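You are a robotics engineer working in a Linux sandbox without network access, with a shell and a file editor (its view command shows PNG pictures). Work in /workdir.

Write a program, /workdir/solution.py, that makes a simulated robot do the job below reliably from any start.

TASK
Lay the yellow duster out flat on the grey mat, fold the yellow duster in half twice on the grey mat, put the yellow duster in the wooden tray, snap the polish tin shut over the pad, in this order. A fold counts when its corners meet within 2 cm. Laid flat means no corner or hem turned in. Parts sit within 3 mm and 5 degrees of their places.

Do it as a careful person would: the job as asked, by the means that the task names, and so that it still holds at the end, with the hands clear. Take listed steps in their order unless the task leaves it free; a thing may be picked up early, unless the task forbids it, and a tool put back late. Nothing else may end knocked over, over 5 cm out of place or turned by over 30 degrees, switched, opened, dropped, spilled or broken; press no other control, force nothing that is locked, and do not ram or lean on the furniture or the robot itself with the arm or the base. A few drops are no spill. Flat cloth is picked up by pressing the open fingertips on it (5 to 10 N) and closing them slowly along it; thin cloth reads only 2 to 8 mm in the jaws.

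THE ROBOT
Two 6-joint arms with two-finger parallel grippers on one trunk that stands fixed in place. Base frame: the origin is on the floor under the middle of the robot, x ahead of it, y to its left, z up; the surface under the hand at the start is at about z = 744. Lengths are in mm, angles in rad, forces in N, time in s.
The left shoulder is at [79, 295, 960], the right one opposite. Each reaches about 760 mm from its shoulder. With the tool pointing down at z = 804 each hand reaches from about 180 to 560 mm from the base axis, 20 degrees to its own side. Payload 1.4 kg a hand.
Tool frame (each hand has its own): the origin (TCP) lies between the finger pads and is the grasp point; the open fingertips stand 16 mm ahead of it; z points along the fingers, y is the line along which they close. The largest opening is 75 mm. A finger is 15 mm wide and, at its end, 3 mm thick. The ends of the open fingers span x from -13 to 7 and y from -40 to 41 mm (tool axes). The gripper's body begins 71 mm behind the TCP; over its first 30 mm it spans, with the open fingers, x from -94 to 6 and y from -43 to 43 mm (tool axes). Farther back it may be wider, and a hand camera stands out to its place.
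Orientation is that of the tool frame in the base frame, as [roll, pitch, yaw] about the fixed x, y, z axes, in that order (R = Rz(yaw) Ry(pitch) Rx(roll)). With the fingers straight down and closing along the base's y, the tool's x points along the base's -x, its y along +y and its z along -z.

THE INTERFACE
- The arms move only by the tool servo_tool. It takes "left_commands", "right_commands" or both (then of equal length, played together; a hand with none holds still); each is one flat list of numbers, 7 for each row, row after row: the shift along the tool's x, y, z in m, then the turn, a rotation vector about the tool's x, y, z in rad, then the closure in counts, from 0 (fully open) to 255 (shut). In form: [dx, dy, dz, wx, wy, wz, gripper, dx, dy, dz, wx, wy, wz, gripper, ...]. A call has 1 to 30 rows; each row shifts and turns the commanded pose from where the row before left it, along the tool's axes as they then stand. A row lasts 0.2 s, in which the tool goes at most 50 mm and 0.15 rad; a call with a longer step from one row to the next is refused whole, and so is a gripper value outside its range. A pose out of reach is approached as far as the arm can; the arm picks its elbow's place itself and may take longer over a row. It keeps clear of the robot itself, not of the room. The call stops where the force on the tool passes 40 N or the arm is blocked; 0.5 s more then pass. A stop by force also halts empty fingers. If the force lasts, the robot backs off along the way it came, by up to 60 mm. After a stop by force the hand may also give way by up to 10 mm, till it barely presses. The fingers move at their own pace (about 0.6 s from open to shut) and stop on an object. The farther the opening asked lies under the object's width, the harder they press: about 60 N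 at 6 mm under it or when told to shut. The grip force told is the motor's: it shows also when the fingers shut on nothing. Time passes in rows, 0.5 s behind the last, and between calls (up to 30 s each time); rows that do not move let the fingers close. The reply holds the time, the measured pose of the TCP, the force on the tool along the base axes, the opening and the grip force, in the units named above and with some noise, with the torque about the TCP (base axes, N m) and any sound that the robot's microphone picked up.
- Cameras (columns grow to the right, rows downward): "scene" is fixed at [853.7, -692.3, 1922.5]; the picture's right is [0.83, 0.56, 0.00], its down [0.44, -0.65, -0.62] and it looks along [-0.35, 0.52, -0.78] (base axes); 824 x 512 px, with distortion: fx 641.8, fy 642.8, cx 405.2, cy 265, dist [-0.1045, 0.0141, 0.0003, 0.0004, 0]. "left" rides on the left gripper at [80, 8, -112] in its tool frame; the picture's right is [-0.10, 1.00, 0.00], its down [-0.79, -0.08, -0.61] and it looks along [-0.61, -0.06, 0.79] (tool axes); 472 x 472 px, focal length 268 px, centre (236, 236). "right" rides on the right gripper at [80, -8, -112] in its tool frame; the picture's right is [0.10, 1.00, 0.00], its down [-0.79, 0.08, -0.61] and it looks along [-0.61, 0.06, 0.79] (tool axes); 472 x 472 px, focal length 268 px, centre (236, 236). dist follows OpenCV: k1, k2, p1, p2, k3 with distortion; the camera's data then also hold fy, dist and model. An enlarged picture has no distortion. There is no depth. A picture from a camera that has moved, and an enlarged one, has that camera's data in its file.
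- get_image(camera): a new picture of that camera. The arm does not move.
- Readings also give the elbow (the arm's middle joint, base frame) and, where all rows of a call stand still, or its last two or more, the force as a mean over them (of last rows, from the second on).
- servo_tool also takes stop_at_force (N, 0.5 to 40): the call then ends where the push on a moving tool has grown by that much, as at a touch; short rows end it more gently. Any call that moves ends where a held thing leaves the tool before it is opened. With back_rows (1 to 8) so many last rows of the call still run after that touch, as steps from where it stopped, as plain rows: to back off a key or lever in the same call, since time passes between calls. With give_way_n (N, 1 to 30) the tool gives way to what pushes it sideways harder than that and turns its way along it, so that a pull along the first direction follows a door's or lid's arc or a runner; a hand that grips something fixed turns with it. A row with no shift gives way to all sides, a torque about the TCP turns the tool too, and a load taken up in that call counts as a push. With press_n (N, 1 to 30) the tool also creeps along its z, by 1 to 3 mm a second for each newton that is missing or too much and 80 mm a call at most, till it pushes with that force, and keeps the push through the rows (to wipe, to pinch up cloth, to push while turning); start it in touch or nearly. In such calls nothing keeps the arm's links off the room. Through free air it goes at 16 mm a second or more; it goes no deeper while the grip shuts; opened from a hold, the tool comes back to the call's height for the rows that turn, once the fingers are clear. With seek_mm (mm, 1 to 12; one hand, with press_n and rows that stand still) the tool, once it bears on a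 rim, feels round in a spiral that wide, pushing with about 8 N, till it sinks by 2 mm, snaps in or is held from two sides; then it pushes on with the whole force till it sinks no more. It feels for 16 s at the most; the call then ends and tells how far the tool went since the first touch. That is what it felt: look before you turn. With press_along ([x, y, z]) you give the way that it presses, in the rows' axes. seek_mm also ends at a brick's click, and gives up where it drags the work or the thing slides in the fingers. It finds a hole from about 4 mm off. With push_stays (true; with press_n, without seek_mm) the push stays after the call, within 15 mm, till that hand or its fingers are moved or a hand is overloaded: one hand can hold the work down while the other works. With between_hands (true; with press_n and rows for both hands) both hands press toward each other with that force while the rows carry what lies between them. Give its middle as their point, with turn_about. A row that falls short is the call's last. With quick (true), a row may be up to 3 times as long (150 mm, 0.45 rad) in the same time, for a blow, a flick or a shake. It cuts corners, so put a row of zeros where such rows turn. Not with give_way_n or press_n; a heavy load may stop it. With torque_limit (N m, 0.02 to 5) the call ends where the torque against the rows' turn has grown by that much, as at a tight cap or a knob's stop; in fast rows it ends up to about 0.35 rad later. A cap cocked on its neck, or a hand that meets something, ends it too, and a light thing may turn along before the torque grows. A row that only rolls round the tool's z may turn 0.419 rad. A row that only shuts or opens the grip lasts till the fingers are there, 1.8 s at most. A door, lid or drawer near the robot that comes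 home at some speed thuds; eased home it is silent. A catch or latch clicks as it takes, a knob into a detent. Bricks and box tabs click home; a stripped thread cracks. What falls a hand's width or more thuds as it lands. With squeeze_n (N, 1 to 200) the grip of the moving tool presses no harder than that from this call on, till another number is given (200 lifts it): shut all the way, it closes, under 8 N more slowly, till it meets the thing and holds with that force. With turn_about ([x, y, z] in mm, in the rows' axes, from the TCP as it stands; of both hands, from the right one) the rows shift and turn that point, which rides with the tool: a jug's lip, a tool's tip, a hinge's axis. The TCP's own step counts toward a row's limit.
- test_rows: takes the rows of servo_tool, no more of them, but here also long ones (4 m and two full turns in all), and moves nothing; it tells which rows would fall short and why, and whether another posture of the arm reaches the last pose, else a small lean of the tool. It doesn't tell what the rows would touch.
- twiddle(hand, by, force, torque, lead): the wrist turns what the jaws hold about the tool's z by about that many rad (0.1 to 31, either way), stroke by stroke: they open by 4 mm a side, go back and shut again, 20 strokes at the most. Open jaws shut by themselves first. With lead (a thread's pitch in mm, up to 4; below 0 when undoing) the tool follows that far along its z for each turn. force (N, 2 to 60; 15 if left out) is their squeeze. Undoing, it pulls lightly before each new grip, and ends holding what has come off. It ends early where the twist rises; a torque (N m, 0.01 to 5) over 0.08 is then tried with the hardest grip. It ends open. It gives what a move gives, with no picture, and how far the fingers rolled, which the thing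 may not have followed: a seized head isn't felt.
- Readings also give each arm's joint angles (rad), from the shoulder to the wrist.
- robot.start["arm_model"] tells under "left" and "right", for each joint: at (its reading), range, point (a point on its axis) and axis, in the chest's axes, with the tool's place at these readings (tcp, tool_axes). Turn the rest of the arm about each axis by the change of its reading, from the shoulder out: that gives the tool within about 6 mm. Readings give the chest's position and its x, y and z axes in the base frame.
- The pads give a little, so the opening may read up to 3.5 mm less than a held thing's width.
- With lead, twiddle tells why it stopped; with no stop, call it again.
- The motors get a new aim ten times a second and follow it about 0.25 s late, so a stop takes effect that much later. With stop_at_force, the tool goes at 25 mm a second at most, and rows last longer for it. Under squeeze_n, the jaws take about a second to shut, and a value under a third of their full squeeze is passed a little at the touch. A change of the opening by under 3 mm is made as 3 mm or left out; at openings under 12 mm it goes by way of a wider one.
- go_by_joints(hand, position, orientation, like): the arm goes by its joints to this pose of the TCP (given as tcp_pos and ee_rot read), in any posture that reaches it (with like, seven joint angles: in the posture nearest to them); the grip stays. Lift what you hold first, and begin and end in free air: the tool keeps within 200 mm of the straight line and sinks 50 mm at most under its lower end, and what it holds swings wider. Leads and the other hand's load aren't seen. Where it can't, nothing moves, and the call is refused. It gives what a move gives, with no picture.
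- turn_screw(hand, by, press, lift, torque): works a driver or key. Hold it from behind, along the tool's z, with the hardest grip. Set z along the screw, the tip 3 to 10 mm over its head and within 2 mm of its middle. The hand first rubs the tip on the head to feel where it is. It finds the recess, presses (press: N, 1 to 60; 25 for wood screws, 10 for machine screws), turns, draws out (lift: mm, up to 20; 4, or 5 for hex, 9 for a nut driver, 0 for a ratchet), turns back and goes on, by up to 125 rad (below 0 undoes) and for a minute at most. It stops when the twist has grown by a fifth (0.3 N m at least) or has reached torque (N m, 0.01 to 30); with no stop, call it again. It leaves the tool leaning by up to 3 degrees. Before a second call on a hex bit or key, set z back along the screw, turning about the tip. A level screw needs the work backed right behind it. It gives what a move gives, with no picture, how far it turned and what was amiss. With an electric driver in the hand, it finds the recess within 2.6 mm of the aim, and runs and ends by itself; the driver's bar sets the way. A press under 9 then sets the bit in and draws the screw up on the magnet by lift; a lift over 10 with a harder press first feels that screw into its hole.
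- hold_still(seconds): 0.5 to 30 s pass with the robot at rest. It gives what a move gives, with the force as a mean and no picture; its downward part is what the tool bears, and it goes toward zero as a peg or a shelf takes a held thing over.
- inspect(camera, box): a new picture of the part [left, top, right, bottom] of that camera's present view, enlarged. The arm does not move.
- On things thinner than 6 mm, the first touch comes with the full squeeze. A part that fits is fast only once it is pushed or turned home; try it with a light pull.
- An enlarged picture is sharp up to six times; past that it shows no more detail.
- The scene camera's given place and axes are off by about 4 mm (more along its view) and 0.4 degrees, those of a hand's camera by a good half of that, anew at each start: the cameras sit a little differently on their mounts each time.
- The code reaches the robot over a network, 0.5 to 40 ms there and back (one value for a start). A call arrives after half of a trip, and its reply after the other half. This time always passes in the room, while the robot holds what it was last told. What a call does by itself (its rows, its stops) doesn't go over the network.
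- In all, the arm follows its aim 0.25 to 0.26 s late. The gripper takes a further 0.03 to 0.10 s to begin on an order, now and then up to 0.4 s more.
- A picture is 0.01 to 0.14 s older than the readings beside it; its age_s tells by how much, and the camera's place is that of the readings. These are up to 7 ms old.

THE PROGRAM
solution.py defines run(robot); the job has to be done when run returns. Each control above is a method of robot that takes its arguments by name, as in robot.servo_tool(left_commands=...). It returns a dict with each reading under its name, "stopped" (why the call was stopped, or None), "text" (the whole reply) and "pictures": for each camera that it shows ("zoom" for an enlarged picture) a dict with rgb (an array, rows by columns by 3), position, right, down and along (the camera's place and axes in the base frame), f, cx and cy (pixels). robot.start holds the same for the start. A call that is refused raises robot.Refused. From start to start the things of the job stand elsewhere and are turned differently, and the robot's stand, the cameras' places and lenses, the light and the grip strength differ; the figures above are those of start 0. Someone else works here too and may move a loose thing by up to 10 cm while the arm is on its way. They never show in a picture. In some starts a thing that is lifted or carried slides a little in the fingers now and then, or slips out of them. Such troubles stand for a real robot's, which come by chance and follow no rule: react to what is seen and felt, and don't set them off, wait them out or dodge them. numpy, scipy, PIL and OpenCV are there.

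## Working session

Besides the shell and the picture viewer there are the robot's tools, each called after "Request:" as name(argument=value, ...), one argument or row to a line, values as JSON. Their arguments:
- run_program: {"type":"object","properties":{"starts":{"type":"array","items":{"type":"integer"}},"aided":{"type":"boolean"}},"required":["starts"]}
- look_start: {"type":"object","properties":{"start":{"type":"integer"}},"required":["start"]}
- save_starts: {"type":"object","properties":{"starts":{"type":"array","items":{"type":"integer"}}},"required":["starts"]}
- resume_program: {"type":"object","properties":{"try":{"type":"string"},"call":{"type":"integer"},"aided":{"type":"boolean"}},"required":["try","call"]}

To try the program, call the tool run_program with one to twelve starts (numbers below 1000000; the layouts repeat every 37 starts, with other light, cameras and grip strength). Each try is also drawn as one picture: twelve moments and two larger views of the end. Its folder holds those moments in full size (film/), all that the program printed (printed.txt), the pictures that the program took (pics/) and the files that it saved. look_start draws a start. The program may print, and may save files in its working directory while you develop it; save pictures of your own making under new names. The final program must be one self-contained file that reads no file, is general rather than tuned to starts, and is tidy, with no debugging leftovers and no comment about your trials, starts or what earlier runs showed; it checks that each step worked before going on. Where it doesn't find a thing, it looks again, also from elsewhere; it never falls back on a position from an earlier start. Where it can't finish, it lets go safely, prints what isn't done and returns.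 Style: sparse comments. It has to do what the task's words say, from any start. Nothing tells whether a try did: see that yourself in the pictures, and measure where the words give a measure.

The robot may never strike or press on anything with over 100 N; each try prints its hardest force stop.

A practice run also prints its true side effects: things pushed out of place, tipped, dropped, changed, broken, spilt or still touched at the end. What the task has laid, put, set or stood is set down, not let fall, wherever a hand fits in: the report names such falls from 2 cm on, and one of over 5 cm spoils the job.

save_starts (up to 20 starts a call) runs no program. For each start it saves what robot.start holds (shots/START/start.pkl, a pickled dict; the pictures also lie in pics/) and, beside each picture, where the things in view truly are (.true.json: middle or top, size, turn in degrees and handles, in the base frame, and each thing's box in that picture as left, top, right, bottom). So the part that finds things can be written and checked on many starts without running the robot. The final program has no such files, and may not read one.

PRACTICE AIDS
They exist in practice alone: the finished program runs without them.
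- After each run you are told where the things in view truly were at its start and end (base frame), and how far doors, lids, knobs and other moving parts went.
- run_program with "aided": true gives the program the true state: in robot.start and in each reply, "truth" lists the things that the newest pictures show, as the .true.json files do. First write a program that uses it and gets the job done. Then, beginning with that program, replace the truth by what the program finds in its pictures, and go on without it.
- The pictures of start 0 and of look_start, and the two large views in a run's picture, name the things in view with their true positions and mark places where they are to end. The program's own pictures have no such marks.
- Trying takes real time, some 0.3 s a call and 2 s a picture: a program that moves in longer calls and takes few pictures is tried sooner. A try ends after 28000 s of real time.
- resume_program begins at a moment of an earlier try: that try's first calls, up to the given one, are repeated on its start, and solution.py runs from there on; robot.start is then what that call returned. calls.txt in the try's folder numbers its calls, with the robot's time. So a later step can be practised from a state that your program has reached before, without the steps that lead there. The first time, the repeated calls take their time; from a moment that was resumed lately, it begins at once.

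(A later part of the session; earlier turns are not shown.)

```bash
cd /workdir; cat src/30_outline.py src/40_bench.py src/50_hands.py
```

```text
# ---------------------------------------------------------------- outlines

def filled(mask):
    contours, _ = cv2.findContours(mask.astype(np.uint8), cv2.RETR_EXTERNAL, cv2.CHAIN_APPROX_NONE)
    return cv2.drawContours(np.zeros(mask.shape, np.uint8), contours, -1, 1, cv2.FILLED) > 0


def fit_line(points):
    middle = points.mean(0)
    direction = np.linalg.svd(points - middle, full_matrices=False)[2][0]
    return middle, direction * np.sign(direction @ (points[-1] - points[0]))


def crossing(first, second):
    return first[0] + first[1] * ((second[0] - first[0]) @ across(second[1])) / (first[1] @ across(second[1]) + 1e-9)


def straight_run(points, slack=6):
    """The chord from the first point as far as the points keep to a straight line."""
    for end in range(10, len(points), 3):
        if abs((points[:end] - points[0]) @ across(unit(points[end] - points[0]))).max() > slack:
            return points[end - 3] - points[0]
    return points[-1] - points[0]


class Tip:
    """A place on the rim; its quality tells how much it looks like one of the duster's corners."""

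    def __init__(self, outline, index):
        sides = [outline.rim[(index + way * np.arange(200)) % len(outline.rim)] for way in (1, -1)]
        lines = [fit_line(side[5:26]) for side in sides]
        self.point = outline.rim[index]
        self.angle = (heading(lines[1][1]) - heading(lines[0][1])) % (2 * np.pi)
        self.inward = toward(heading(lines[0][1]) + self.angle / 2)
        self.hems = [straight_run(side) for side in sides]
        self.blunt = norm(crossing(*lines) - self.point)
        if self.blunt < 9 and abs(self.angle - np.pi / 2) < 0.45:
            self.point = crossing(*lines)
        square = np.exp(-((self.angle - np.pi / 2) / 0.35) ** 2 - (max(self.blunt - 4, 0) / 7) ** 2)
        straight = np.mean([min(norm(hem) / 120, 1) for hem in self.hems])
        self.quality = max(square * (0.4 + 0.6 * straight), float(np.interp(self.angle, (1.1, 2.6), (0.45, 0))))

    def link(self, other):
        """How likely the other tip is the next corner along one of this one's hems."""
        chord = other.point - self.point
        fits = max(np.exp(-(wrap(heading(hem) - heading(chord)) / 0.22) ** 2) * min(norm(hem) / norm(chord), 1) ** 0.5
                   for hem in self.hems)
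        return self.quality * fits * np.interp(norm(chord), (120, 320, 375, 410), (0, 1, 1, 0))


class Outline:
    """Where a thing lies: of its colour in some view and of another in none."""

    CELL = 2

    def __init__(self, frame, views, colour=View.yellow, z=MAT_Z + 2, thinnest=1):
        self.grid, self.views = Grid(frame, 560, self.CELL), views
        level = self.grid.level(z)
        seen, bare = np.zeros((2, *level.shape[:2]), bool)
        for view in views:
            thing = filled(colour(view))
            seen |= view.sample(thing, level) > 0.5
            bare |= view.sample(~thing & ~view.hidden, level) > 0.5
        self.mask = filled(largest(grown(shrunk(seen & ~bare, thinnest), thinnest)))
        self.area = self.mask.sum() * self.CELL ** 2
        if self.area < 2500:
            raise Setback('it is not in sight')
        contour = max(cv2.findContours(self.mask.astype(np.uint8), cv2.RETR_EXTERNAL, cv2.CHAIN_APPROX_NONE)[0],
                      key=len)[:, 0]
        self.rim, self.sure = self.traced(contour, grown(bare, 3)[contour[:, 1], contour[:, 0]])
        self.points = self.grid.points[self.mask]
        self.centre = self.points.mean(0)

    def traced(self, contour, sure):
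        """The rim anticlockwise in steps of one cell, and where it borders on bare table."""
        rim = gaussian_filter1d(self.grid.place(contour), 1.2, axis=0, mode='wrap')
        if cv2.contourArea(rim.astype(np.float32), True) < 0:
            rim, sure = rim[::-1], sure[::-1]
        way = np.r_[0, np.cumsum(np.linalg.norm(np.diff(rim, axis=0), axis=1))]
        steps = np.arange(0, way[-1], self.CELL)
        return np.c_[np.interp(steps, way, rim[:, 0]), np.interp(steps, way, rim[:, 1])], np.interp(steps, way, sure) > 0.5

    def strayed(self, other):
        """How far most of the rim lies from the other outline's."""
        rim = self.rim[self.sure] if self.sure.any() else self.rim
        return np.median(np.linalg.norm(rim[::4, None] - other.rim, axis=2).min(1))

    def tips(self):
        """The places where the rim sticks out, and plain places between them."""
        ahead, behind = (np.roll(self.rim, shift, 0) - self.rim for shift in (-18, 18))
        angles = (np.arctan2(behind[:, 1], behind[:, 0]) - np.arctan2(ahead[:, 1], ahead[:, 0])) % (2 * np.pi)
        free, found = self.sure & (angles < 3.4), []
        for index in np.argsort(angles):
            if free[index]:
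                found.append(Tip(self, index))
                free[np.arange(index - 20, index + 21) % len(free)] = False
        return found


class Rectangle:
    """The four straight edges that fit an outline; the corners run anticlockwise from the near left one."""

    def __init__(self, outline, frame):
        rim = outline.rim
        corners = cv2.boxPoints(cv2.minAreaRect(rim.astype(np.float32))).astype(float)
        angles = [(heading(corner - corners.mean(0)) - frame.yaw - np.pi / 2) % (2 * np.pi) for corner in corners]
        corners = corners[np.argsort(angles)]
        for slack in (30, 12, 6):
            lines = []
            for start, end in zip(corners, np.roll(corners, -1, 0)):
                along, off = ((rim - start) @ np.c_[unit(end - start), across(unit(end - start))]).T
                near = (abs(along / norm(end - start) - 0.5) < 0.42) & (abs(off) < slack)
                lines.append(fit_line(rim[near]) if near.sum() > 10 else (start, unit(end - start)))
            corners = np.array([crossing(lines[i - 1], lines[i]) for i in range(4)])
        self.corners, self.centre = corners, corners.mean(0)
        self.edges = np.roll(corners, -1, 0) - corners
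        self.lengths = np.linalg.norm(self.edges, axis=1)
        self.width, self.depth = self.lengths[0::2].mean(), self.lengths[1::2].mean()
        self.yaw = heading(self.edges[1] - self.edges[3])
        border = np.vstack([corner + np.outer(np.linspace(0, 1, 60), edge) for corner, edge in zip(corners, self.edges)])
        apart = np.linalg.norm(border[:, None] - rim, axis=2)
        self.dent = max(apart.min(0).max(), apart.min(1).max())

    def misfit(self, first, second):
        """How far the edges are from having these two lengths in turn."""
        return min(abs(self.lengths - sides).max() for sides in ([first, second] * 2, [second, first] * 2))

    def middle(self, edge):
        """An edge's middle and the direction along it."""
        return self.corners[edge] + self.edges[edge] / 2, unit(self.edges[edge])


# ---------------------------------------------------------------- the workplace

ARM_SPREAD = vec(*[0.03] * 6, *[6] * 3, *[0.004] * 3, *[2] * 3)
PARKED = {LEFT: (vec(330, 330, 1040), tool(0, 0.2), OPEN), RIGHT: (vec(330, -330, 1040), tool(0, 0.2), OPEN)}
STAY = (None, None, None)


class Bench:
    """The robot at the table, and where the mat lies."""

    def __init__(self, robot):
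        self.rig = Rig(robot)
        self.mat = self.work = None
        self.usual = {}

    def find_mat(self):
        rig = self.rig
        for attempt in range(3):
            view = rig.masked(View(rig.picture(SCENE)), SCENE)
            rough = rough_mat(view)

            def model(x):
                return [(view.moved(turn(x[:3]), view.position, x[3:6]), Frame(rough.origin + x[6:8], rough.yaw + x[8]))]

            fit, support = fit_to_rim(model, vec(*[0.005] * 3, *[4] * 3, 30, 30, 0.1), (14, 6, 3), 0.5)
            if support >= 25:
                rig.scene_error, self.mat = fit[:6], model(fit)[0][1]
                self.work = Frame((0, 0), self.mat.yaw)
                return
            rig.go({hand: (tip + [-70, 0, 60 * attempt], R, grip) for hand, (tip, R, grip) in PARKED.items()})
        raise Setback('the grey mat is not in sight')

    def calibrate(self):
        """Learns how each arm's readings are off, from several views of the mat's edges."""
        rig = self.rig
        tours = {LEFT: [(170, 200, 300, 0.4), (-20, 250, 240, -0.3), (60, 330, 380, 0.2), (100, 150, 400, -0.3)],
                 RIGHT: [(170, -190, 300, -0.3), (-80, -220, 240, 0.4), (130, 130, 330, 0.0), (60, -150, 420, 0.2)]}
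        seen = {hand: [] for hand in HANDS}
        for stops in zip(*tours.values()):
            goals = {}
            for hand, (x, y, height, swing) in zip(tours, stops):
                target = at(self.mat.world((x, y)), MAT_Z)
                goals[hand] = (*rig.viewpoint(hand, target, height, bearing(hand, target) + swing), OPEN)
            rig.move(goals, rest=1)
            for hand in HANDS:
                seen[hand].append((rig.masked(View(rig.picture(hand)), hand), rig.reading(hand)))
        for hand in HANDS:
            def model(x):
                return [(rig.corrected(view, hand, reading, x), self.mat) for view, reading in seen[hand]]

            errors, support = fit_to_rim(model, ARM_SPREAD, (36, 16, 6, 3), 0.7)
            note('calibrated', hand, np.degrees(errors[:6]), errors[6:9], np.degrees(errors[9:12]), errors[12:], support)
            if support < 80:
                raise Setback("the mat's edges are not in sight")
            rig.errors[hand] = self.usual[hand] = errors

    def sighted(self, hand):
        """The hand's view; the mat's edges in it tell how the arm is off in this posture."""
        rig = self.rig
        view, reading = View(rig.picture(hand)), rig.reading(hand)
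        view.hidden = rig.masked(rig.corrected(view, hand, reading, rig.errors[hand]), hand).hidden

        def errors(change):
            return self.usual[hand] + np.r_[change, np.zeros(6)]

        change, support = fit_to_rim(lambda x: [(rig.corrected(view, hand, reading, errors(x)), self.mat)],
                                     vec(*[0.008] * 6, *[2] * 3), (12, 4), 0.7)
        rig.errors[hand] = self.usual[hand] #dev
        before = rig.pose(hand) #dev
        rig.errors[hand] = errors(change * (support >= 20))
        note('  sighted', hand, support, rig.tip(hand) - before[0], 57.3 * before[1] @ turn_between(before[1], rig.pose(hand)[1]))
        return rig.corrected(view, hand, reading, rig.errors[hand])

    def on_mat(self, points, margin=0):
        return (abs(self.mat.local(points)) < MAT_HALF - margin).all()

    def clears(self, tip, R):
        """Whether the hand keeps off the mat and off what stands beside it."""
        parts = tip + (np.vstack([HAND_BODY, HAND_CAMERA]) - TIP) @ R.T
        side = self.mat.local(parts)[:, 1]
        return (parts[:, 2] - MAT_Z > np.select([side > MAT_HALF[1] + 15, side < -MAT_HALF[1] - 55], [42, 155], 8)).all()

    def overlook(self, hand, point, height=420):
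        target = at(point, MAT_Z)
        return (*self.rig.viewpoint(hand, target, height, bearing(hand, target) / 2), OPEN)

    def scene_view(self, xs=(-300, 300), ys=(-290, 520)):
        return self.rig.zoom_on([at(self.mat.world(corner), MAT_Z) for corner in itertools.product(xs, ys)])

    def press(self, hand, goal=STAY, rows=5, force=8, **options):
        """Presses straight down while the rows run."""
        down = [round(float(v), 3) for v in -UP @ self.rig.pose(hand)[1]]
        return self.rig.move({hand: goal}, rows=rows, press_n=force, press_along=down, **options)

    def touch(self, hand, force=8):
        """Sinks until the fingertips bear on something, and tells at what height."""
        for _ in range(4):
            before = self.rig.tip(hand)[2]
            self.press(hand, force=force)
            if self.rig.force(hand)[2] > force / 2 or abs(self.rig.tip(hand)[2] - before) < 1:
                break
        return self.rig.tip(hand)[2]

    def park(self, hands=HANDS):
        rig = self.rig
        rig.go({hand: [(at(rig.tip(hand), max(rig.tip(hand)[2], 900)), None, None), PARKED[hand]] for hand in hands})


# ---------------------------------------------------------------- pinching and carrying cloth

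class Pinch:
    """Where the inner fingertip bears, the way to the outer one and the gap between them.

    The inner fingertip stays in its place as they close, unless the pinch is even.
    """

    def __init__(self, inner, out, gap, even=False, play=0.45, facing=None):
        self.out, self.gap, self.play, self.facing = out, gap, play, facing
        self.centre = inner + out * gap / 2
        self.slide = 0 if even else gap / 2


def tip_pinch(tip, other=None):
    """A corner is pinched along the hem that leads to the other point; any other tip across the rim."""
    if other is None or tip.quality < 0.55:
        return Pinch(tip.point + 38 * tip.inward, -tip.inward, 44)
    sign = 1 if across(tip.inward) @ (other - tip.point) > 0 else -1
    along, side = (toward(heading(tip.inward) + way * sign * tip.angle / 2) for way in (1, -1))
    return Pinch(tip.point + 8 * side + 32 * along, -along, 40)


def hem_pinch(corner, along, back):
    """A pinch across the hem that runs along from a corner, with both fingertips on the cloth."""
    return Pinch(corner + HEM_INSET * along + HEM_BITE * back, -back, 42, play=0.15)


def even_pinch(centre, out, gap=40):
    return Pinch(centre - out * gap / 2, out, gap, even=True)


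HEM_INSET, HEM_BITE = 10.0, 51.0


class Hands:
    """The two hands at work on cloth."""

    def __init__(self, bench):
        self.bench, self.rig = bench, bench.rig
        self.outer, self.bite = {}, {}

    def pose_for(self, hand, pinch, near=None):
        """A pose with both fingertips on the mat, or None."""
        rig, tip = self.rig, at(pinch.centre, MAT_Z)
        square = heading(pinch.out) + np.pi / 2
        near = next(azimuth for azimuth in (near, pinch.facing, bearing(hand, tip) / 2) if azimuth is not None)

        def cost(flip, swing, tilt):
            return 1.5 * abs(swing) + abs(tilt - 0.05) + 0.5 * abs(wrap(square + flip + swing - near))

        options = itertools.product((0, np.pi), np.linspace(-pinch.play, pinch.play, 7), np.arange(-0.5, 0.66, 0.05))
        for flip, swing, tilt in sorted(options, key=lambda option: cost(*option)):
            R = tool(square + flip + swing, tilt)
            if rig.reaches(hand, tip, R) and rig.reaches(hand, tip + 60 * UP, R, 0.02) and self.bench.clears(tip, R):
                return tip + at(toward(square + flip + swing), 0) * np.clip(40 * tilt - 3, -8, 4), R
        return None

    def poses_for(self, pinches):
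        """A pose for each hand's pinch, or None if the hands cannot take them together."""
        poses = {hand: self.pose_for(hand, pinch) for hand, pinch in pinches.items()}
        return poses if all(poses.values()) and (len(poses) < 2 or clearance(poses) > 55) else None

    def hover(self, poses, height):
        self.rig.go({hand: [(tip + max(height, 130) * UP, R, OPEN), (tip + height * UP, R, OPEN)]
                     for hand, (tip, R) in poses.items()}, rest=1)

    def holds(self, hand):
        return self.rig.grip[hand] > 250 and self.rig.gap(hand) > 1.0

    def level(self, hand, gap):
        """Rocks the hand until both fingertips bear alike."""
        rig, last = self.rig, 0
        for _ in range(5):
            R = rig.pose(hand)[1]
            uneven = 1000 * rig.torque(hand) @ R[:, 0] / max(rig.force(hand)[2], 6) / (gap / 2 + 3)
            note('   uneven', float(uneven))
            if abs(uneven) < 0.5:
                return
            crossed = last * uneven < 0
            self.bench.press(hand, (None, R @ turn([np.sign(uneven) * (0.011 if crossed else 0.022), 0, 0]), None), rows=2)
            if crossed:
                return
            last = uneven

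    def nip(self, hand, pinch, pose):
        """Presses the open fingertips on the cloth and closes them along it."""
        rig = self.rig
        tip, R = pose
        for height in (30, 6):
            rig.move({hand: (tip + height * UP, R, closure(pinch.gap))}, step=30)
        self.bench.touch(hand)
        self.level(hand, pinch.gap)
        closing = rig.pose(hand)[1][:, 1]
        self.outer[hand], self.bite[hand] = np.sign(closing[:2] @ pinch.out), pinch.gap
        err = rig.tip(hand) - tip #dev
        self.bench.press(hand, (rig.tip(hand) - at(closing, 0) * self.outer[hand] * pinch.slide, None, SHUT), rows=7)
        for _ in range(2):
            if rig.grip[hand] < SHUT:
                self.bench.press(hand, (None, None, SHUT), rows=3)
        if rig.grip[hand] < SHUT or rig.gap(hand) > 4:
            rig.move({hand: (None, None, SHUT)})
        note('NIP', hand, '=>', rig.gap(hand), 'at', tip[:2], 'err', err, 'att', attitude(hand, tip, R) * 57.3)
        return self.holds(hand)

    def grasp(self, hand, aim):
        """From the hover, pinches where aim(attempt) sees fit, until the cloth is caught."""
        rig = self.rig
        hover = rig.pose(hand)
        for attempt in range(3):
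            pinch = aim(attempt)
            pose = self.pose_for(hand, pinch, attitude(hand, *hover)[2])
            if pose is None:
                break
            if self.nip(hand, pinch, pose):
                return
            rig.move({hand: [(rig.tip(hand) + 20 * UP, None, None), (*hover, OPEN)]}, rest=1)
        raise Setback('the fingers do not catch the duster')

    def lift(self, hands, height):
        self.rig.go({hand: (at(self.rig.tip(hand), MAT_Z + height), None, None) for hand in hands})
        self.confirm(hands)

    def confirm(self, hands):
        if not all(map(self.holds, hands)):
            raise Setback('the duster slipped out of the fingers')

    def span(self):
        return norm(self.rig.tip(LEFT) - self.rig.tip(RIGHT))

    def stretch(self, most, step=26):
        """Draws the hands apart until the cloth is taut; tells their distance."""
        rig = self.rig
        for _ in range(16):
            self.confirm(HANDS)
            apart = unit(rig.tip(RIGHT) - rig.tip(LEFT))
            pull = (rig.force(LEFT) - rig.force(RIGHT)) @ apart / 2
            if pull > 3 or self.span() > most:
                break
            size = step if pull < 1.5 else step / 2
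            rig.move({hand: (rig.tip(hand) + share * size * apart, None, None)
                      for hand, share in zip(HANDS, (-0.35, 0.65))})
        note('stretch', self.span(), float(pull))
        return self.span() - min(3 * max(pull, 0), 14)

    def carry(self, stance, stops, **options):
        """Takes the hands through (x, y, height) in the work frame; stance holds each one's (offset, R)."""
        work = self.bench.work
        self.rig.go({hand: [(at(work.world(vec(x, y) + offset), MAT_Z + height), R, None) for x, y, height in stops]
                     for hand, (offset, R) in stance.items()}, **options)
        self.confirm(stance)

    def outward(self, hand):
        return at(unit(self.rig.pose(hand)[1][:2, 1]), 0) * self.outer[hand]

    def withdraw(self, hands):
        rig = self.rig
        rig.move({hand: (rig.tip(hand) - 80 * rig.pose(hand)[1][:, 2], None, None) for hand in hands})

    def let_go(self, hands, gap=36, shift=0):
        """Opens just above the table; with a shift, the outer fingertip gives way to the cloth."""
        rig = self.rig
        rig.move({hand: (rig.tip(hand) + shift * self.outward(hand), None, closure(gap)) for hand in hands}, rows=3)
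        self.withdraw(hands)

    def smooth_out(self):
        """Opens while pressing, so that the outer fingertips draw the pinched ridge flat."""
        rig = self.rig
        for hand in HANDS:
            self.bench.touch(hand, 6)
        rig.move({hand: (rig.tip(hand) + (self.bite[hand] / 2 + 12) * self.outward(hand), None, closure(self.bite[hand] + 4))
                  for hand in HANDS}, rows=7, press_n=6)
        self.withdraw(HANDS)

    def give_back(self):
        """Lowers whatever cloth is still held onto the mat, and lets go."""
        rig = self.rig
        holding = [hand for hand in HANDS if self.holds(hand)]
        for hand in set(HANDS) - set(holding):
            rig.move({hand: (None, None, closure(max(rig.gap(hand), 30)))})
            self.bench.park([hand])
        if holding:
            middle = np.mean([rig.tip(hand) for hand in holding], axis=0)
            place = at(self.bench.mat.world(np.clip(self.bench.mat.local(middle), -60, 60)), middle[2])
            place[0] = np.clip(place[0], 380, 520)
            if middle[2] < MAT_Z + 25:
                place = middle
            over = {hand: rig.tip(hand) + place - middle for hand in holding}
            rig.move({hand: [(tip, None, None), (at(tip, MAT_Z + 12), None, None)] for hand, tip in over.items()})
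            self.let_go(holding)
```

```bash
cd /workdir; cat src/60_duster.py
```

```text
# ---------------------------------------------------------------- the duster

NEAR_EDGE, RIGHT_EDGE, FAR_EDGE, LEFT_EDGE = range(4)
TRAY_SIDE, TRAY_INSIDE, TRAY_RIM = 240.0, 226.0, 770.0
SIDEWAYS = {LEFT: 1, RIGHT: -1}


class Duster:
    """Spreading, folding and stowing the duster. Places are in the work frame, which is square with the mat."""

    def __init__(self, bench):
        self.bench, self.rig, self.hands = bench, bench.rig, Hands(bench)
        self.mat_x, self.mat_y = bench.work.local(bench.mat.origin)
        self.near = self.mat_x - MAT_HALF[0]
        self.front = np.clip(290, self.near + 12, self.near + 110)
        self.middle = np.clip(0, self.mat_y - 58, self.mat_y + 58)
        self.chance = np.random.default_rng(0)

    def look(self, *cameras):
        bench = self.bench
        result = Outline(bench.mat, [bench.scene_view() if camera == SCENE else bench.sighted(camera) for camera in cameras])
        show(self.bench, result)
        return result

    def survey(self, x=150):
        spots = {hand: self.bench.work.world((self.front + x, self.middle + 110 * side)) for hand, side in SIDEWAYS.items()}
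        self.rig.go({hand: self.bench.overlook(hand, spot) for hand, spot in spots.items()}, rest=1)
        return self.look(SCENE, *HANDS)

    def approach(self, poses, outline, height=70):
        """Hovers over the poses and makes sure that the duster still lies as it did."""
        if not poses:
            raise Setback('the duster is out of reach')
        self.hands.hover(poses, height)
        close = self.look(SCENE, *poses)
        if close.strayed(outline) > 12:
            raise Setback('the duster has been moved')
        return close

    def corners_seen(self, camera, *guesses):
        """These corners as the camera sees them now."""
        points = [tip.point for tip in self.look(camera).tips() if tip.angle < 2.1]
        return [min(points + [guess], key=lambda point: 18 if point is guess else norm(point - guess)) for guess in guesses]

    def stance(self, span):
        """The hands side by side, each turned as the line between them is."""
        rig, work = self.rig, self.bench.work
        turned = wrap(work.yaw + np.pi / 2 - heading(rig.tip(LEFT) - rig.tip(RIGHT)))
        return {hand: (vec(0, side * span / 2), tool(np.clip(attitude(hand, *rig.pose(hand))[2] + turned, -1.6, 1.6)))
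                for hand, side in SIDEWAYS.items()}

    def square_stance(self, span):
        """The hands side by side, closing across the line between them."""
        rig, yaw = self.rig, self.bench.work.yaw
        return {hand: (vec(0, side * span / 2), tool(yaw + np.pi / 2 * np.sign(wrap(attitude(hand, *rig.pose(hand))[2] - yaw))))
                for hand, side in SIDEWAYS.items()}

    # spreading

    def spread(self, rounds):
        """Hangs the duster from its nearest tips and trails it over the mat until a whole hem shows, then lays it out."""
        lays, fetched = 0, False
        for count in range(rounds):
            outline = self.survey()
            if self.lies_flat(outline):
                return outline
            tips = [tip for tip in outline.tips() if self.bench.on_mat(tip.point + 15 * tip.inward, (4, 6))]
            hem = self.near_hem(outline, tips) if lays < 2 else None
            lays = lays + 1 if hem else 0
            try:
                if hem:
                    self.lay_out(hem, outline)
                    continue
                pair = self.choose_pair(outline, tips, 0.03 * max(count - 4, 0), 0 if fetched else 1.75)
                fetched = pair is None
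                if pair:
                    self.trail(pair, outline)
                else:
                    self.fetch(outline, tips, high=count > 0)
            except Setback as setback:
                note('SETBACK', setback)
                self.hands.give_back()
        raise Setback('the duster does not lie flat')

    def lies_flat(self, outline):
        shape = Rectangle(outline, self.bench.work)
        note('SURVEY', 'lengths', shape.lengths, 'dent', float(shape.dent), 'area', float(outline.area / SIDE ** 2), 'yaw', shape.yaw * 57.3, measure())
        return shape.dent < 8 and shape.misfit(SIDE, SIDE) < 11 and self.bench.on_mat(shape.corners, -4)

    def near_hem(self, outline, tips):
        """Each hand's corner, if a whole hem lies straight on the near side."""
        work = self.bench.work
        for left, right in itertools.permutations([tip for tip in tips if tip.quality > 0.6 and tip.blunt < 7], 2):
            line = right.point - left.point
            hem = Frame(left.point, heading(line))
            along, back = hem.local(outline.rim).T
            front = (along > 20) & (along < norm(line) - 20) & (back < 60)
            if abs(norm(line) - SIDE + 6) < 22 and hem.y @ work.x > 0.8 and front.any() and abs(back[front]).max() < 22:
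                return {LEFT: left.point, RIGHT: right.point}
        return None

    def lay_out(self, corners, outline):
        """Flings the duster out by its near corners and draws it onto the mat."""
        hands, front, y = self.hands, self.front, self.middle
        note('LAY out')
        hem = Frame(corners[LEFT], heading(corners[RIGHT] - corners[LEFT]))
        self.approach(hands.poses_for({hand: hem_pinch(corners[hand], side * hem.x, hem.y)
                                       for hand, side in SIDEWAYS.items()}), outline)
        for hand, side in SIDEWAYS.items():
            hands.grasp(hand, lambda _: hem_pinch(*self.corners_seen(hand, corners[hand]), side * hem.x, hem.y))
        hands.lift(HANDS, 60)
        stance = self.square_stance(SIDE - 2 * HEM_INSET + 13)
        hands.carry(stance, [(500, y, 365)], rest=3)
        snap(self, 'taut')
        fling = ((590, 370), (675, 370), (715, 355), (680, 285), (600, 195), (front + 190, 130))
        hands.carry(stance, [(x, y, height) for x, height in fling], quick=True)
        hands.carry(stance, [(front + HEM_BITE + x, y, height) for x, height in ((26, 50), (-4, 22), (8, 6))], step=40)
        hands.smooth_out()

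    def choose_pair(self, outline, tips, whim, least):
        """The two tips that most likely are neighbouring corners and that the hands can take together."""
        ahead = outline.rim @ self.bench.work.x

        def worth(tip):
            x = tip.point @ self.bench.work.x
            return tip.quality + min(ahead.max() - x, 220) / 400 + 0.3 * (x < ahead.min() + 25) * (tip.angle < 2.3)

        def merit(left, right):
            return (worth(left) + worth(right) + 0.7 * (left.link(right) + right.link(left))
                    + np.interp(norm(left.point - right.point), (170, 340, 420), (0, 0.3, -0.2)) + self.chance.normal(0, whim))

        def uncrossed(left, right):
            forward, aside = left.point - right.point
            return np.hypot(forward, aside) > 170 and aside > (60 if forward < 0 else -0.15 * forward)

        pairs = [(merit(*pair), *pair) for pair in itertools.permutations(tips, 2) if uncrossed(*pair)]
        for score, left, right in sorted(pairs, key=lambda pair: -pair[0])[:20]:
            for others in ((right.point, left.point), (None, None)):
                choice = dict(zip(HANDS, zip((left, right), others)))
                if score > least and self.hands.poses_for({hand: tip_pinch(*aim) for hand, aim in choice.items()}):
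                    note('LAY pair', round(score, 2), left.point, right.point, 'q', float(left.quality), float(right.quality), 'links', float(left.link(right)), float(right.link(left)), others[0] is not None)
                    return choice
        return None

    def take_tips(self, choice, outline):
        """Pinches each hand's (tip, other point) where a close look shows it."""
        close = self.approach(self.hands.poses_for({hand: tip_pinch(*aim) for hand, aim in choice.items()}), outline)
        for hand, (tip, other) in choice.items():
            def aim(attempt):
                tips = (self.look(SCENE, hand) if attempt else close).tips()
                seen = min(tips + [tip], key=lambda found: norm(found.point - tip.point) + 25 * (found is tip))
                seen.quality = tip.quality
                pinch = tip_pinch(seen, other if attempt < 2 else None)
                return pinch if self.hands.pose_for(hand, pinch) else tip_pinch(tip, other)

            self.hands.grasp(hand, aim)
        self.hands.lift(choice, 70)

    def trail(self, choice, outline):
        """Hangs the duster from two tips and draws it away over the mat, so that its free corners lie nearest."""
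        hands = self.hands
        self.take_tips(choice, outline)
        span = hands.span()
        hands.carry(self.stance(span - 5), [(480, min(self.middle - 25, self.mat_y + 215 - span / 2), 380)])
        span = hands.stretch(430)
        stance = self.stance(span)
        snap(self, 'taut')
        y, hem = min(self.middle - 25, self.mat_y + 205 - span / 2), max(self.front + 25, 345)
        stops = ((-90, 385), (-75, 335), (135, 255), (10, 205), (225, 90), (200, 14))
        hands.carry(stance, [(hem + x, y, height) for x, height in stops])
        hands.let_go(HANDS)

    def fetch(self, outline, tips, high):
        """Draws the duster across the mat by one tip, to where both hands can get at it."""
        rig, hands, work = self.rig, self.hands, self.bench.work
        goal = work.world((max(self.front, 330) + 130, self.middle - 20))
        way = unit(goal - outline.centre) if norm(goal - outline.centre) > 40 else -work.y
        aims = [(hand, tip) for tip in tips or outline.tips() for hand in HANDS if hands.pose_for(hand, tip_pinch(tip))]
        if not aims:
            raise Setback('the duster is out of reach')
        if high:
            hand, tip = max(aims, key=lambda aim: aim[1].quality + 0.2 * (aim[0] == RIGHT) + self.chance.normal(0, 0.1))
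        else:
            hand, tip = max(aims, key=lambda aim: aim[1].point @ way + 60 * ((aim[0] == RIGHT) == (way[1] < 0)))
        note('FETCH', hand, high, tip.point)
        self.bench.park(set(HANDS) - {hand})
        self.take_tips({hand: (tip, None)}, outline)
        if high:
            x, side = max(self.front + 50, 350), -SIDEWAYS[hand]
            stops = [(x + 60, 0, 400), (x, 150, 400), (x + 50, -40, 200), (x + 130, -190, 70), (x + 140, -200, 12)]
            hands.carry({hand: (vec(0, 0), tool(0))}, [(x, self.mat_y + side * y, height) for x, y, height in stops])
        else:
            end = self.bench.mat.local(rig.tip(hand)[:2] + goal - outline.centre + 80 * way)
            end = self.bench.mat.world(np.clip(end, -190, 190))
            end[0] = np.clip(end[0], 340, 580)
            rig.go({hand: [(at(end, MAT_Z + height), None, None) for height in (70, 12)]})
        hands.let_go([hand])

    # folding

    def fold_once(self, outline):
        """Lifts the duster by the middles of its sides and trails both halves away from the crease."""
        hands, work = self.hands, self.bench.work
        flat = Rectangle(outline, work)
        sides = {LEFT: flat.corners[[0, 3]], RIGHT: flat.corners[[1, 2]]}

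        def pinch(hand, near, far):
            out = unit(near - far)
            return even_pinch((near + far) / 2 + SIDEWAYS[hand] * 12 * across(out), out)

        self.approach(hands.poses_for({hand: pinch(hand, *sides[hand]) for hand in HANDS}), outline, 140)
        for hand in HANDS:
            hands.grasp(hand, lambda _: pinch(hand, *self.corners_seen(hand, *sides[hand])))
        hands.lift(HANDS, 200)
        stance = self.square_stance(SIDE - 2 * 12 + 5)
        crease, y = max(self.near + 16, 340), self.middle - 30
        hands.carry(stance, [(crease + 280, y, 200)], rest=3)
        snap(self, 'half')
        stops = [(265, 160), (205, 130), (60, 40), (30, 16), (16, 7)]
        hands.carry(stance, [(crease + x, y, height) for x, height in stops], step=36)
        hands.let_go(HANDS, 30, 14)
        outline = self.survey(crease + 85 - self.front)
        strip = Rectangle(outline, work)
        note('STRIP', 'lengths', strip.lengths, 'dent', float(strip.dent), 'flat was', flat.lengths, measure())
        if strip.dent > 14 or abs(strip.lengths - [flat.width, flat.depth / 2] * 2).max() > 14:
            fault('the first fold is not neat')
        return outline

    def fold_twice(self, outline):
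        """Takes the strip's left corners, draws it toward them and lays them on its right corners."""
        rig, hands, work = self.rig, self.hands, self.bench.work
        strip = Rectangle(outline, work)
        frame = Frame((0, 0), strip.yaw)

        def pinch(hand, corner):
            inner, facing, out = {LEFT: ((21, -21), -2.36, 2.36), RIGHT: ((-10, -BITE), 0.3, 1.87)}[hand]
            p = Pinch(corner + frame.world(inner), toward(strip.yaw + out), 32 if hand == RIGHT else 36, play=0.05, facing=strip.yaw + facing)
            p.slide += EXTRA
            return p

        def held(*attitudes):
            return {hand: from_attitude(vec(*work.world((x, y)), work.yaw + azimuth)) for hand, (x, y, azimuth) in zip(HANDS, attitudes)}

        def carry(tips, attitudes, stops):
            hands.carry({hand: (work.local(tips[hand]), attitudes[hand]) for hand in tips}, stops, step=36, rest=2)

        raised, low = held((-0.55, -0.5, -2.2), (0.5, -0.1, 0.3)), held((-0.45, -0.45, -2.2), (0.1, 0, 0.15))
        rig.go({RIGHT: (at(work.world(work.local(strip.centre) + [0, -150]), MAT_Z + 260), tool(work.yaw), None)})
        for hand, corner in zip(HANDS, strip.corners[[0, 3]]):
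            self.approach(hands.poses_for({hand: pinch(hand, corner)}), outline, 60)
            hands.grasp(hand, lambda _: pinch(hand, *self.corners_seen(hand, corner)))
            if hand == RIGHT: peek(rig, hand, 'nip')
            if hand == LEFT:
                rig.go({LEFT: (rig.tip(LEFT) + 10 * UP, raised[LEFT], None)})
        note('CLEAR', clearance({hand: rig.pose(hand) for hand in HANDS}))
        tips = {hand: rig.tip(hand)[:2] for hand in HANDS}
        drag = min(self.mat_y + 240, 30) - work.local(strip.centre)[1]
        carry(tips, raised, [(0, -5, 70), (0, drag - 133, 220), (0, drag - 150, 165)])
        note('CLEAR', clearance({hand: rig.pose(hand) for hand in HANDS}))
        guesses = strip.corners[[1, 2]] + drag * work.y
        ends = self.corners_seen(SCENE, *guesses)
        note('ENDS guessed', guesses.ravel(), 'seen', np.ravel(ends), measure())
        tips = {hand: end + frame.world(inset) for hand, end, inset in zip(HANDS, ends, ((18, 18), (-12, LAND)))}
        carry(tips, low, [(0, 85, 105), (0, 22, 42), (0, 0, 13)])
        rig.settle({hand: (at(tips[hand], MAT_Z + 11), None, None) for hand in HANDS})
        peek(rig, RIGHT, 'laid', half=130)
        rig.move({hand: (None, None, closure(20)) for hand in HANDS}, rows=2)
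        rig.move({hand: (rig.tip(hand) - at(SWEEP * frame.y, 0), None, closure(30)) for hand in HANDS}, rows=4)
        peek(rig, RIGHT, 'swept', half=130)
        hands.withdraw(HANDS)
        self.bench.park([RIGHT])
        rig.go({LEFT: self.bench.overlook(LEFT, np.mean(ends, 0) + 90 * work.y, 360)}, rest=1)
        outline = self.look(LEFT)
        pack = Rectangle(outline, work)
        note('PACK', 'lengths', pack.lengths, 'dent', float(pack.dent), 'strip was', strip.lengths, measure())
        closeup(self, outline)
        if pack.dent > 16 or abs(pack.lengths - [strip.width / 2, strip.depth] * 2).max() > 16:
            fault('the second fold is not neat')
        return outline

    # stowing

    def find_tray(self):
        bench, rig = self.bench, self.rig
        for spot in ((0, 400), (-60, 330), (40, 470)):
            rig.go({LEFT: bench.overlook(LEFT, bench.mat.world(spot), 440)}, rest=1)
            tray = self.tray_in([bench.sighted(LEFT), bench.scene_view()])
            if tray:
                return tray
        raise Setback('the wooden tray is not in sight')

    def tray_in(self, views):
        """The tray's frame, or None."""
        try:
            outline = Outline(Frame(self.bench.mat.world((0, 300)), self.bench.mat.yaw), views, View.wooden, TRAY_RIM - 3, 3)
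        except Setback:
            return None
        shape = Rectangle(outline, self.bench.work)
        note('TRAY', shape.centre, shape.lengths, float(shape.dent), true('wooden tray'))
        return Frame(shape.centre, shape.yaw) if shape.misfit(TRAY_SIDE, TRAY_SIDE) < 25 else None

    def stow(self, outline):
        """Takes the folded duster by its crease and trails it over the tray's rim."""
        rig, hands, bench = self.rig, self.hands, self.bench
        pack = Rectangle(outline, bench.work)
        tray = self.find_tray()
        middle, along = pack.middle(LEFT_EDGE)
        pinch = Pinch(middle + 34 * across(along), -across(along), 44)
        self.approach(hands.poses_for({LEFT: pinch}), outline)
        hands.grasp(LEFT, lambda _: pinch)
        how = variant('stow', STOW) #dev
        hands.lift([LEFT], 50)
        snap(self, how)
        tray = self.tray_in([bench.scene_view()]) or tray
        stops = {'low': [(-165, 55), (-120, 75), (55, 75), (72, 12)], 'mid': [(-165, 110), (-120, 120), (35, 110), (62, 50), (72, 12)],
                 'hang': [(-165, 215), (-100, 215), (-75, 165), (20, 90), (58, 40), (72, 12)]}[how]
        rig.go({LEFT: [(at(tray.world((0, y)), MAT_Z + height), tool(tray.yaw), None) for y, height in stops]}, step=30)
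        hands.confirm([LEFT])
        hands.let_go([LEFT], 30, 8)
        rig.go({LEFT: bench.overlook(LEFT, tray.origin, 380)}, rest=1)
        outline = self.look(LEFT)
        tray = self.tray_in(outline.views) or tray
        pack = Rectangle(outline, tray)
        note('STOWED', 'lengths', pack.lengths, 'dent', float(pack.dent), 'reach', tray.local(outline.rim).min(0), tray.local(outline.rim).max(0), measure())
```

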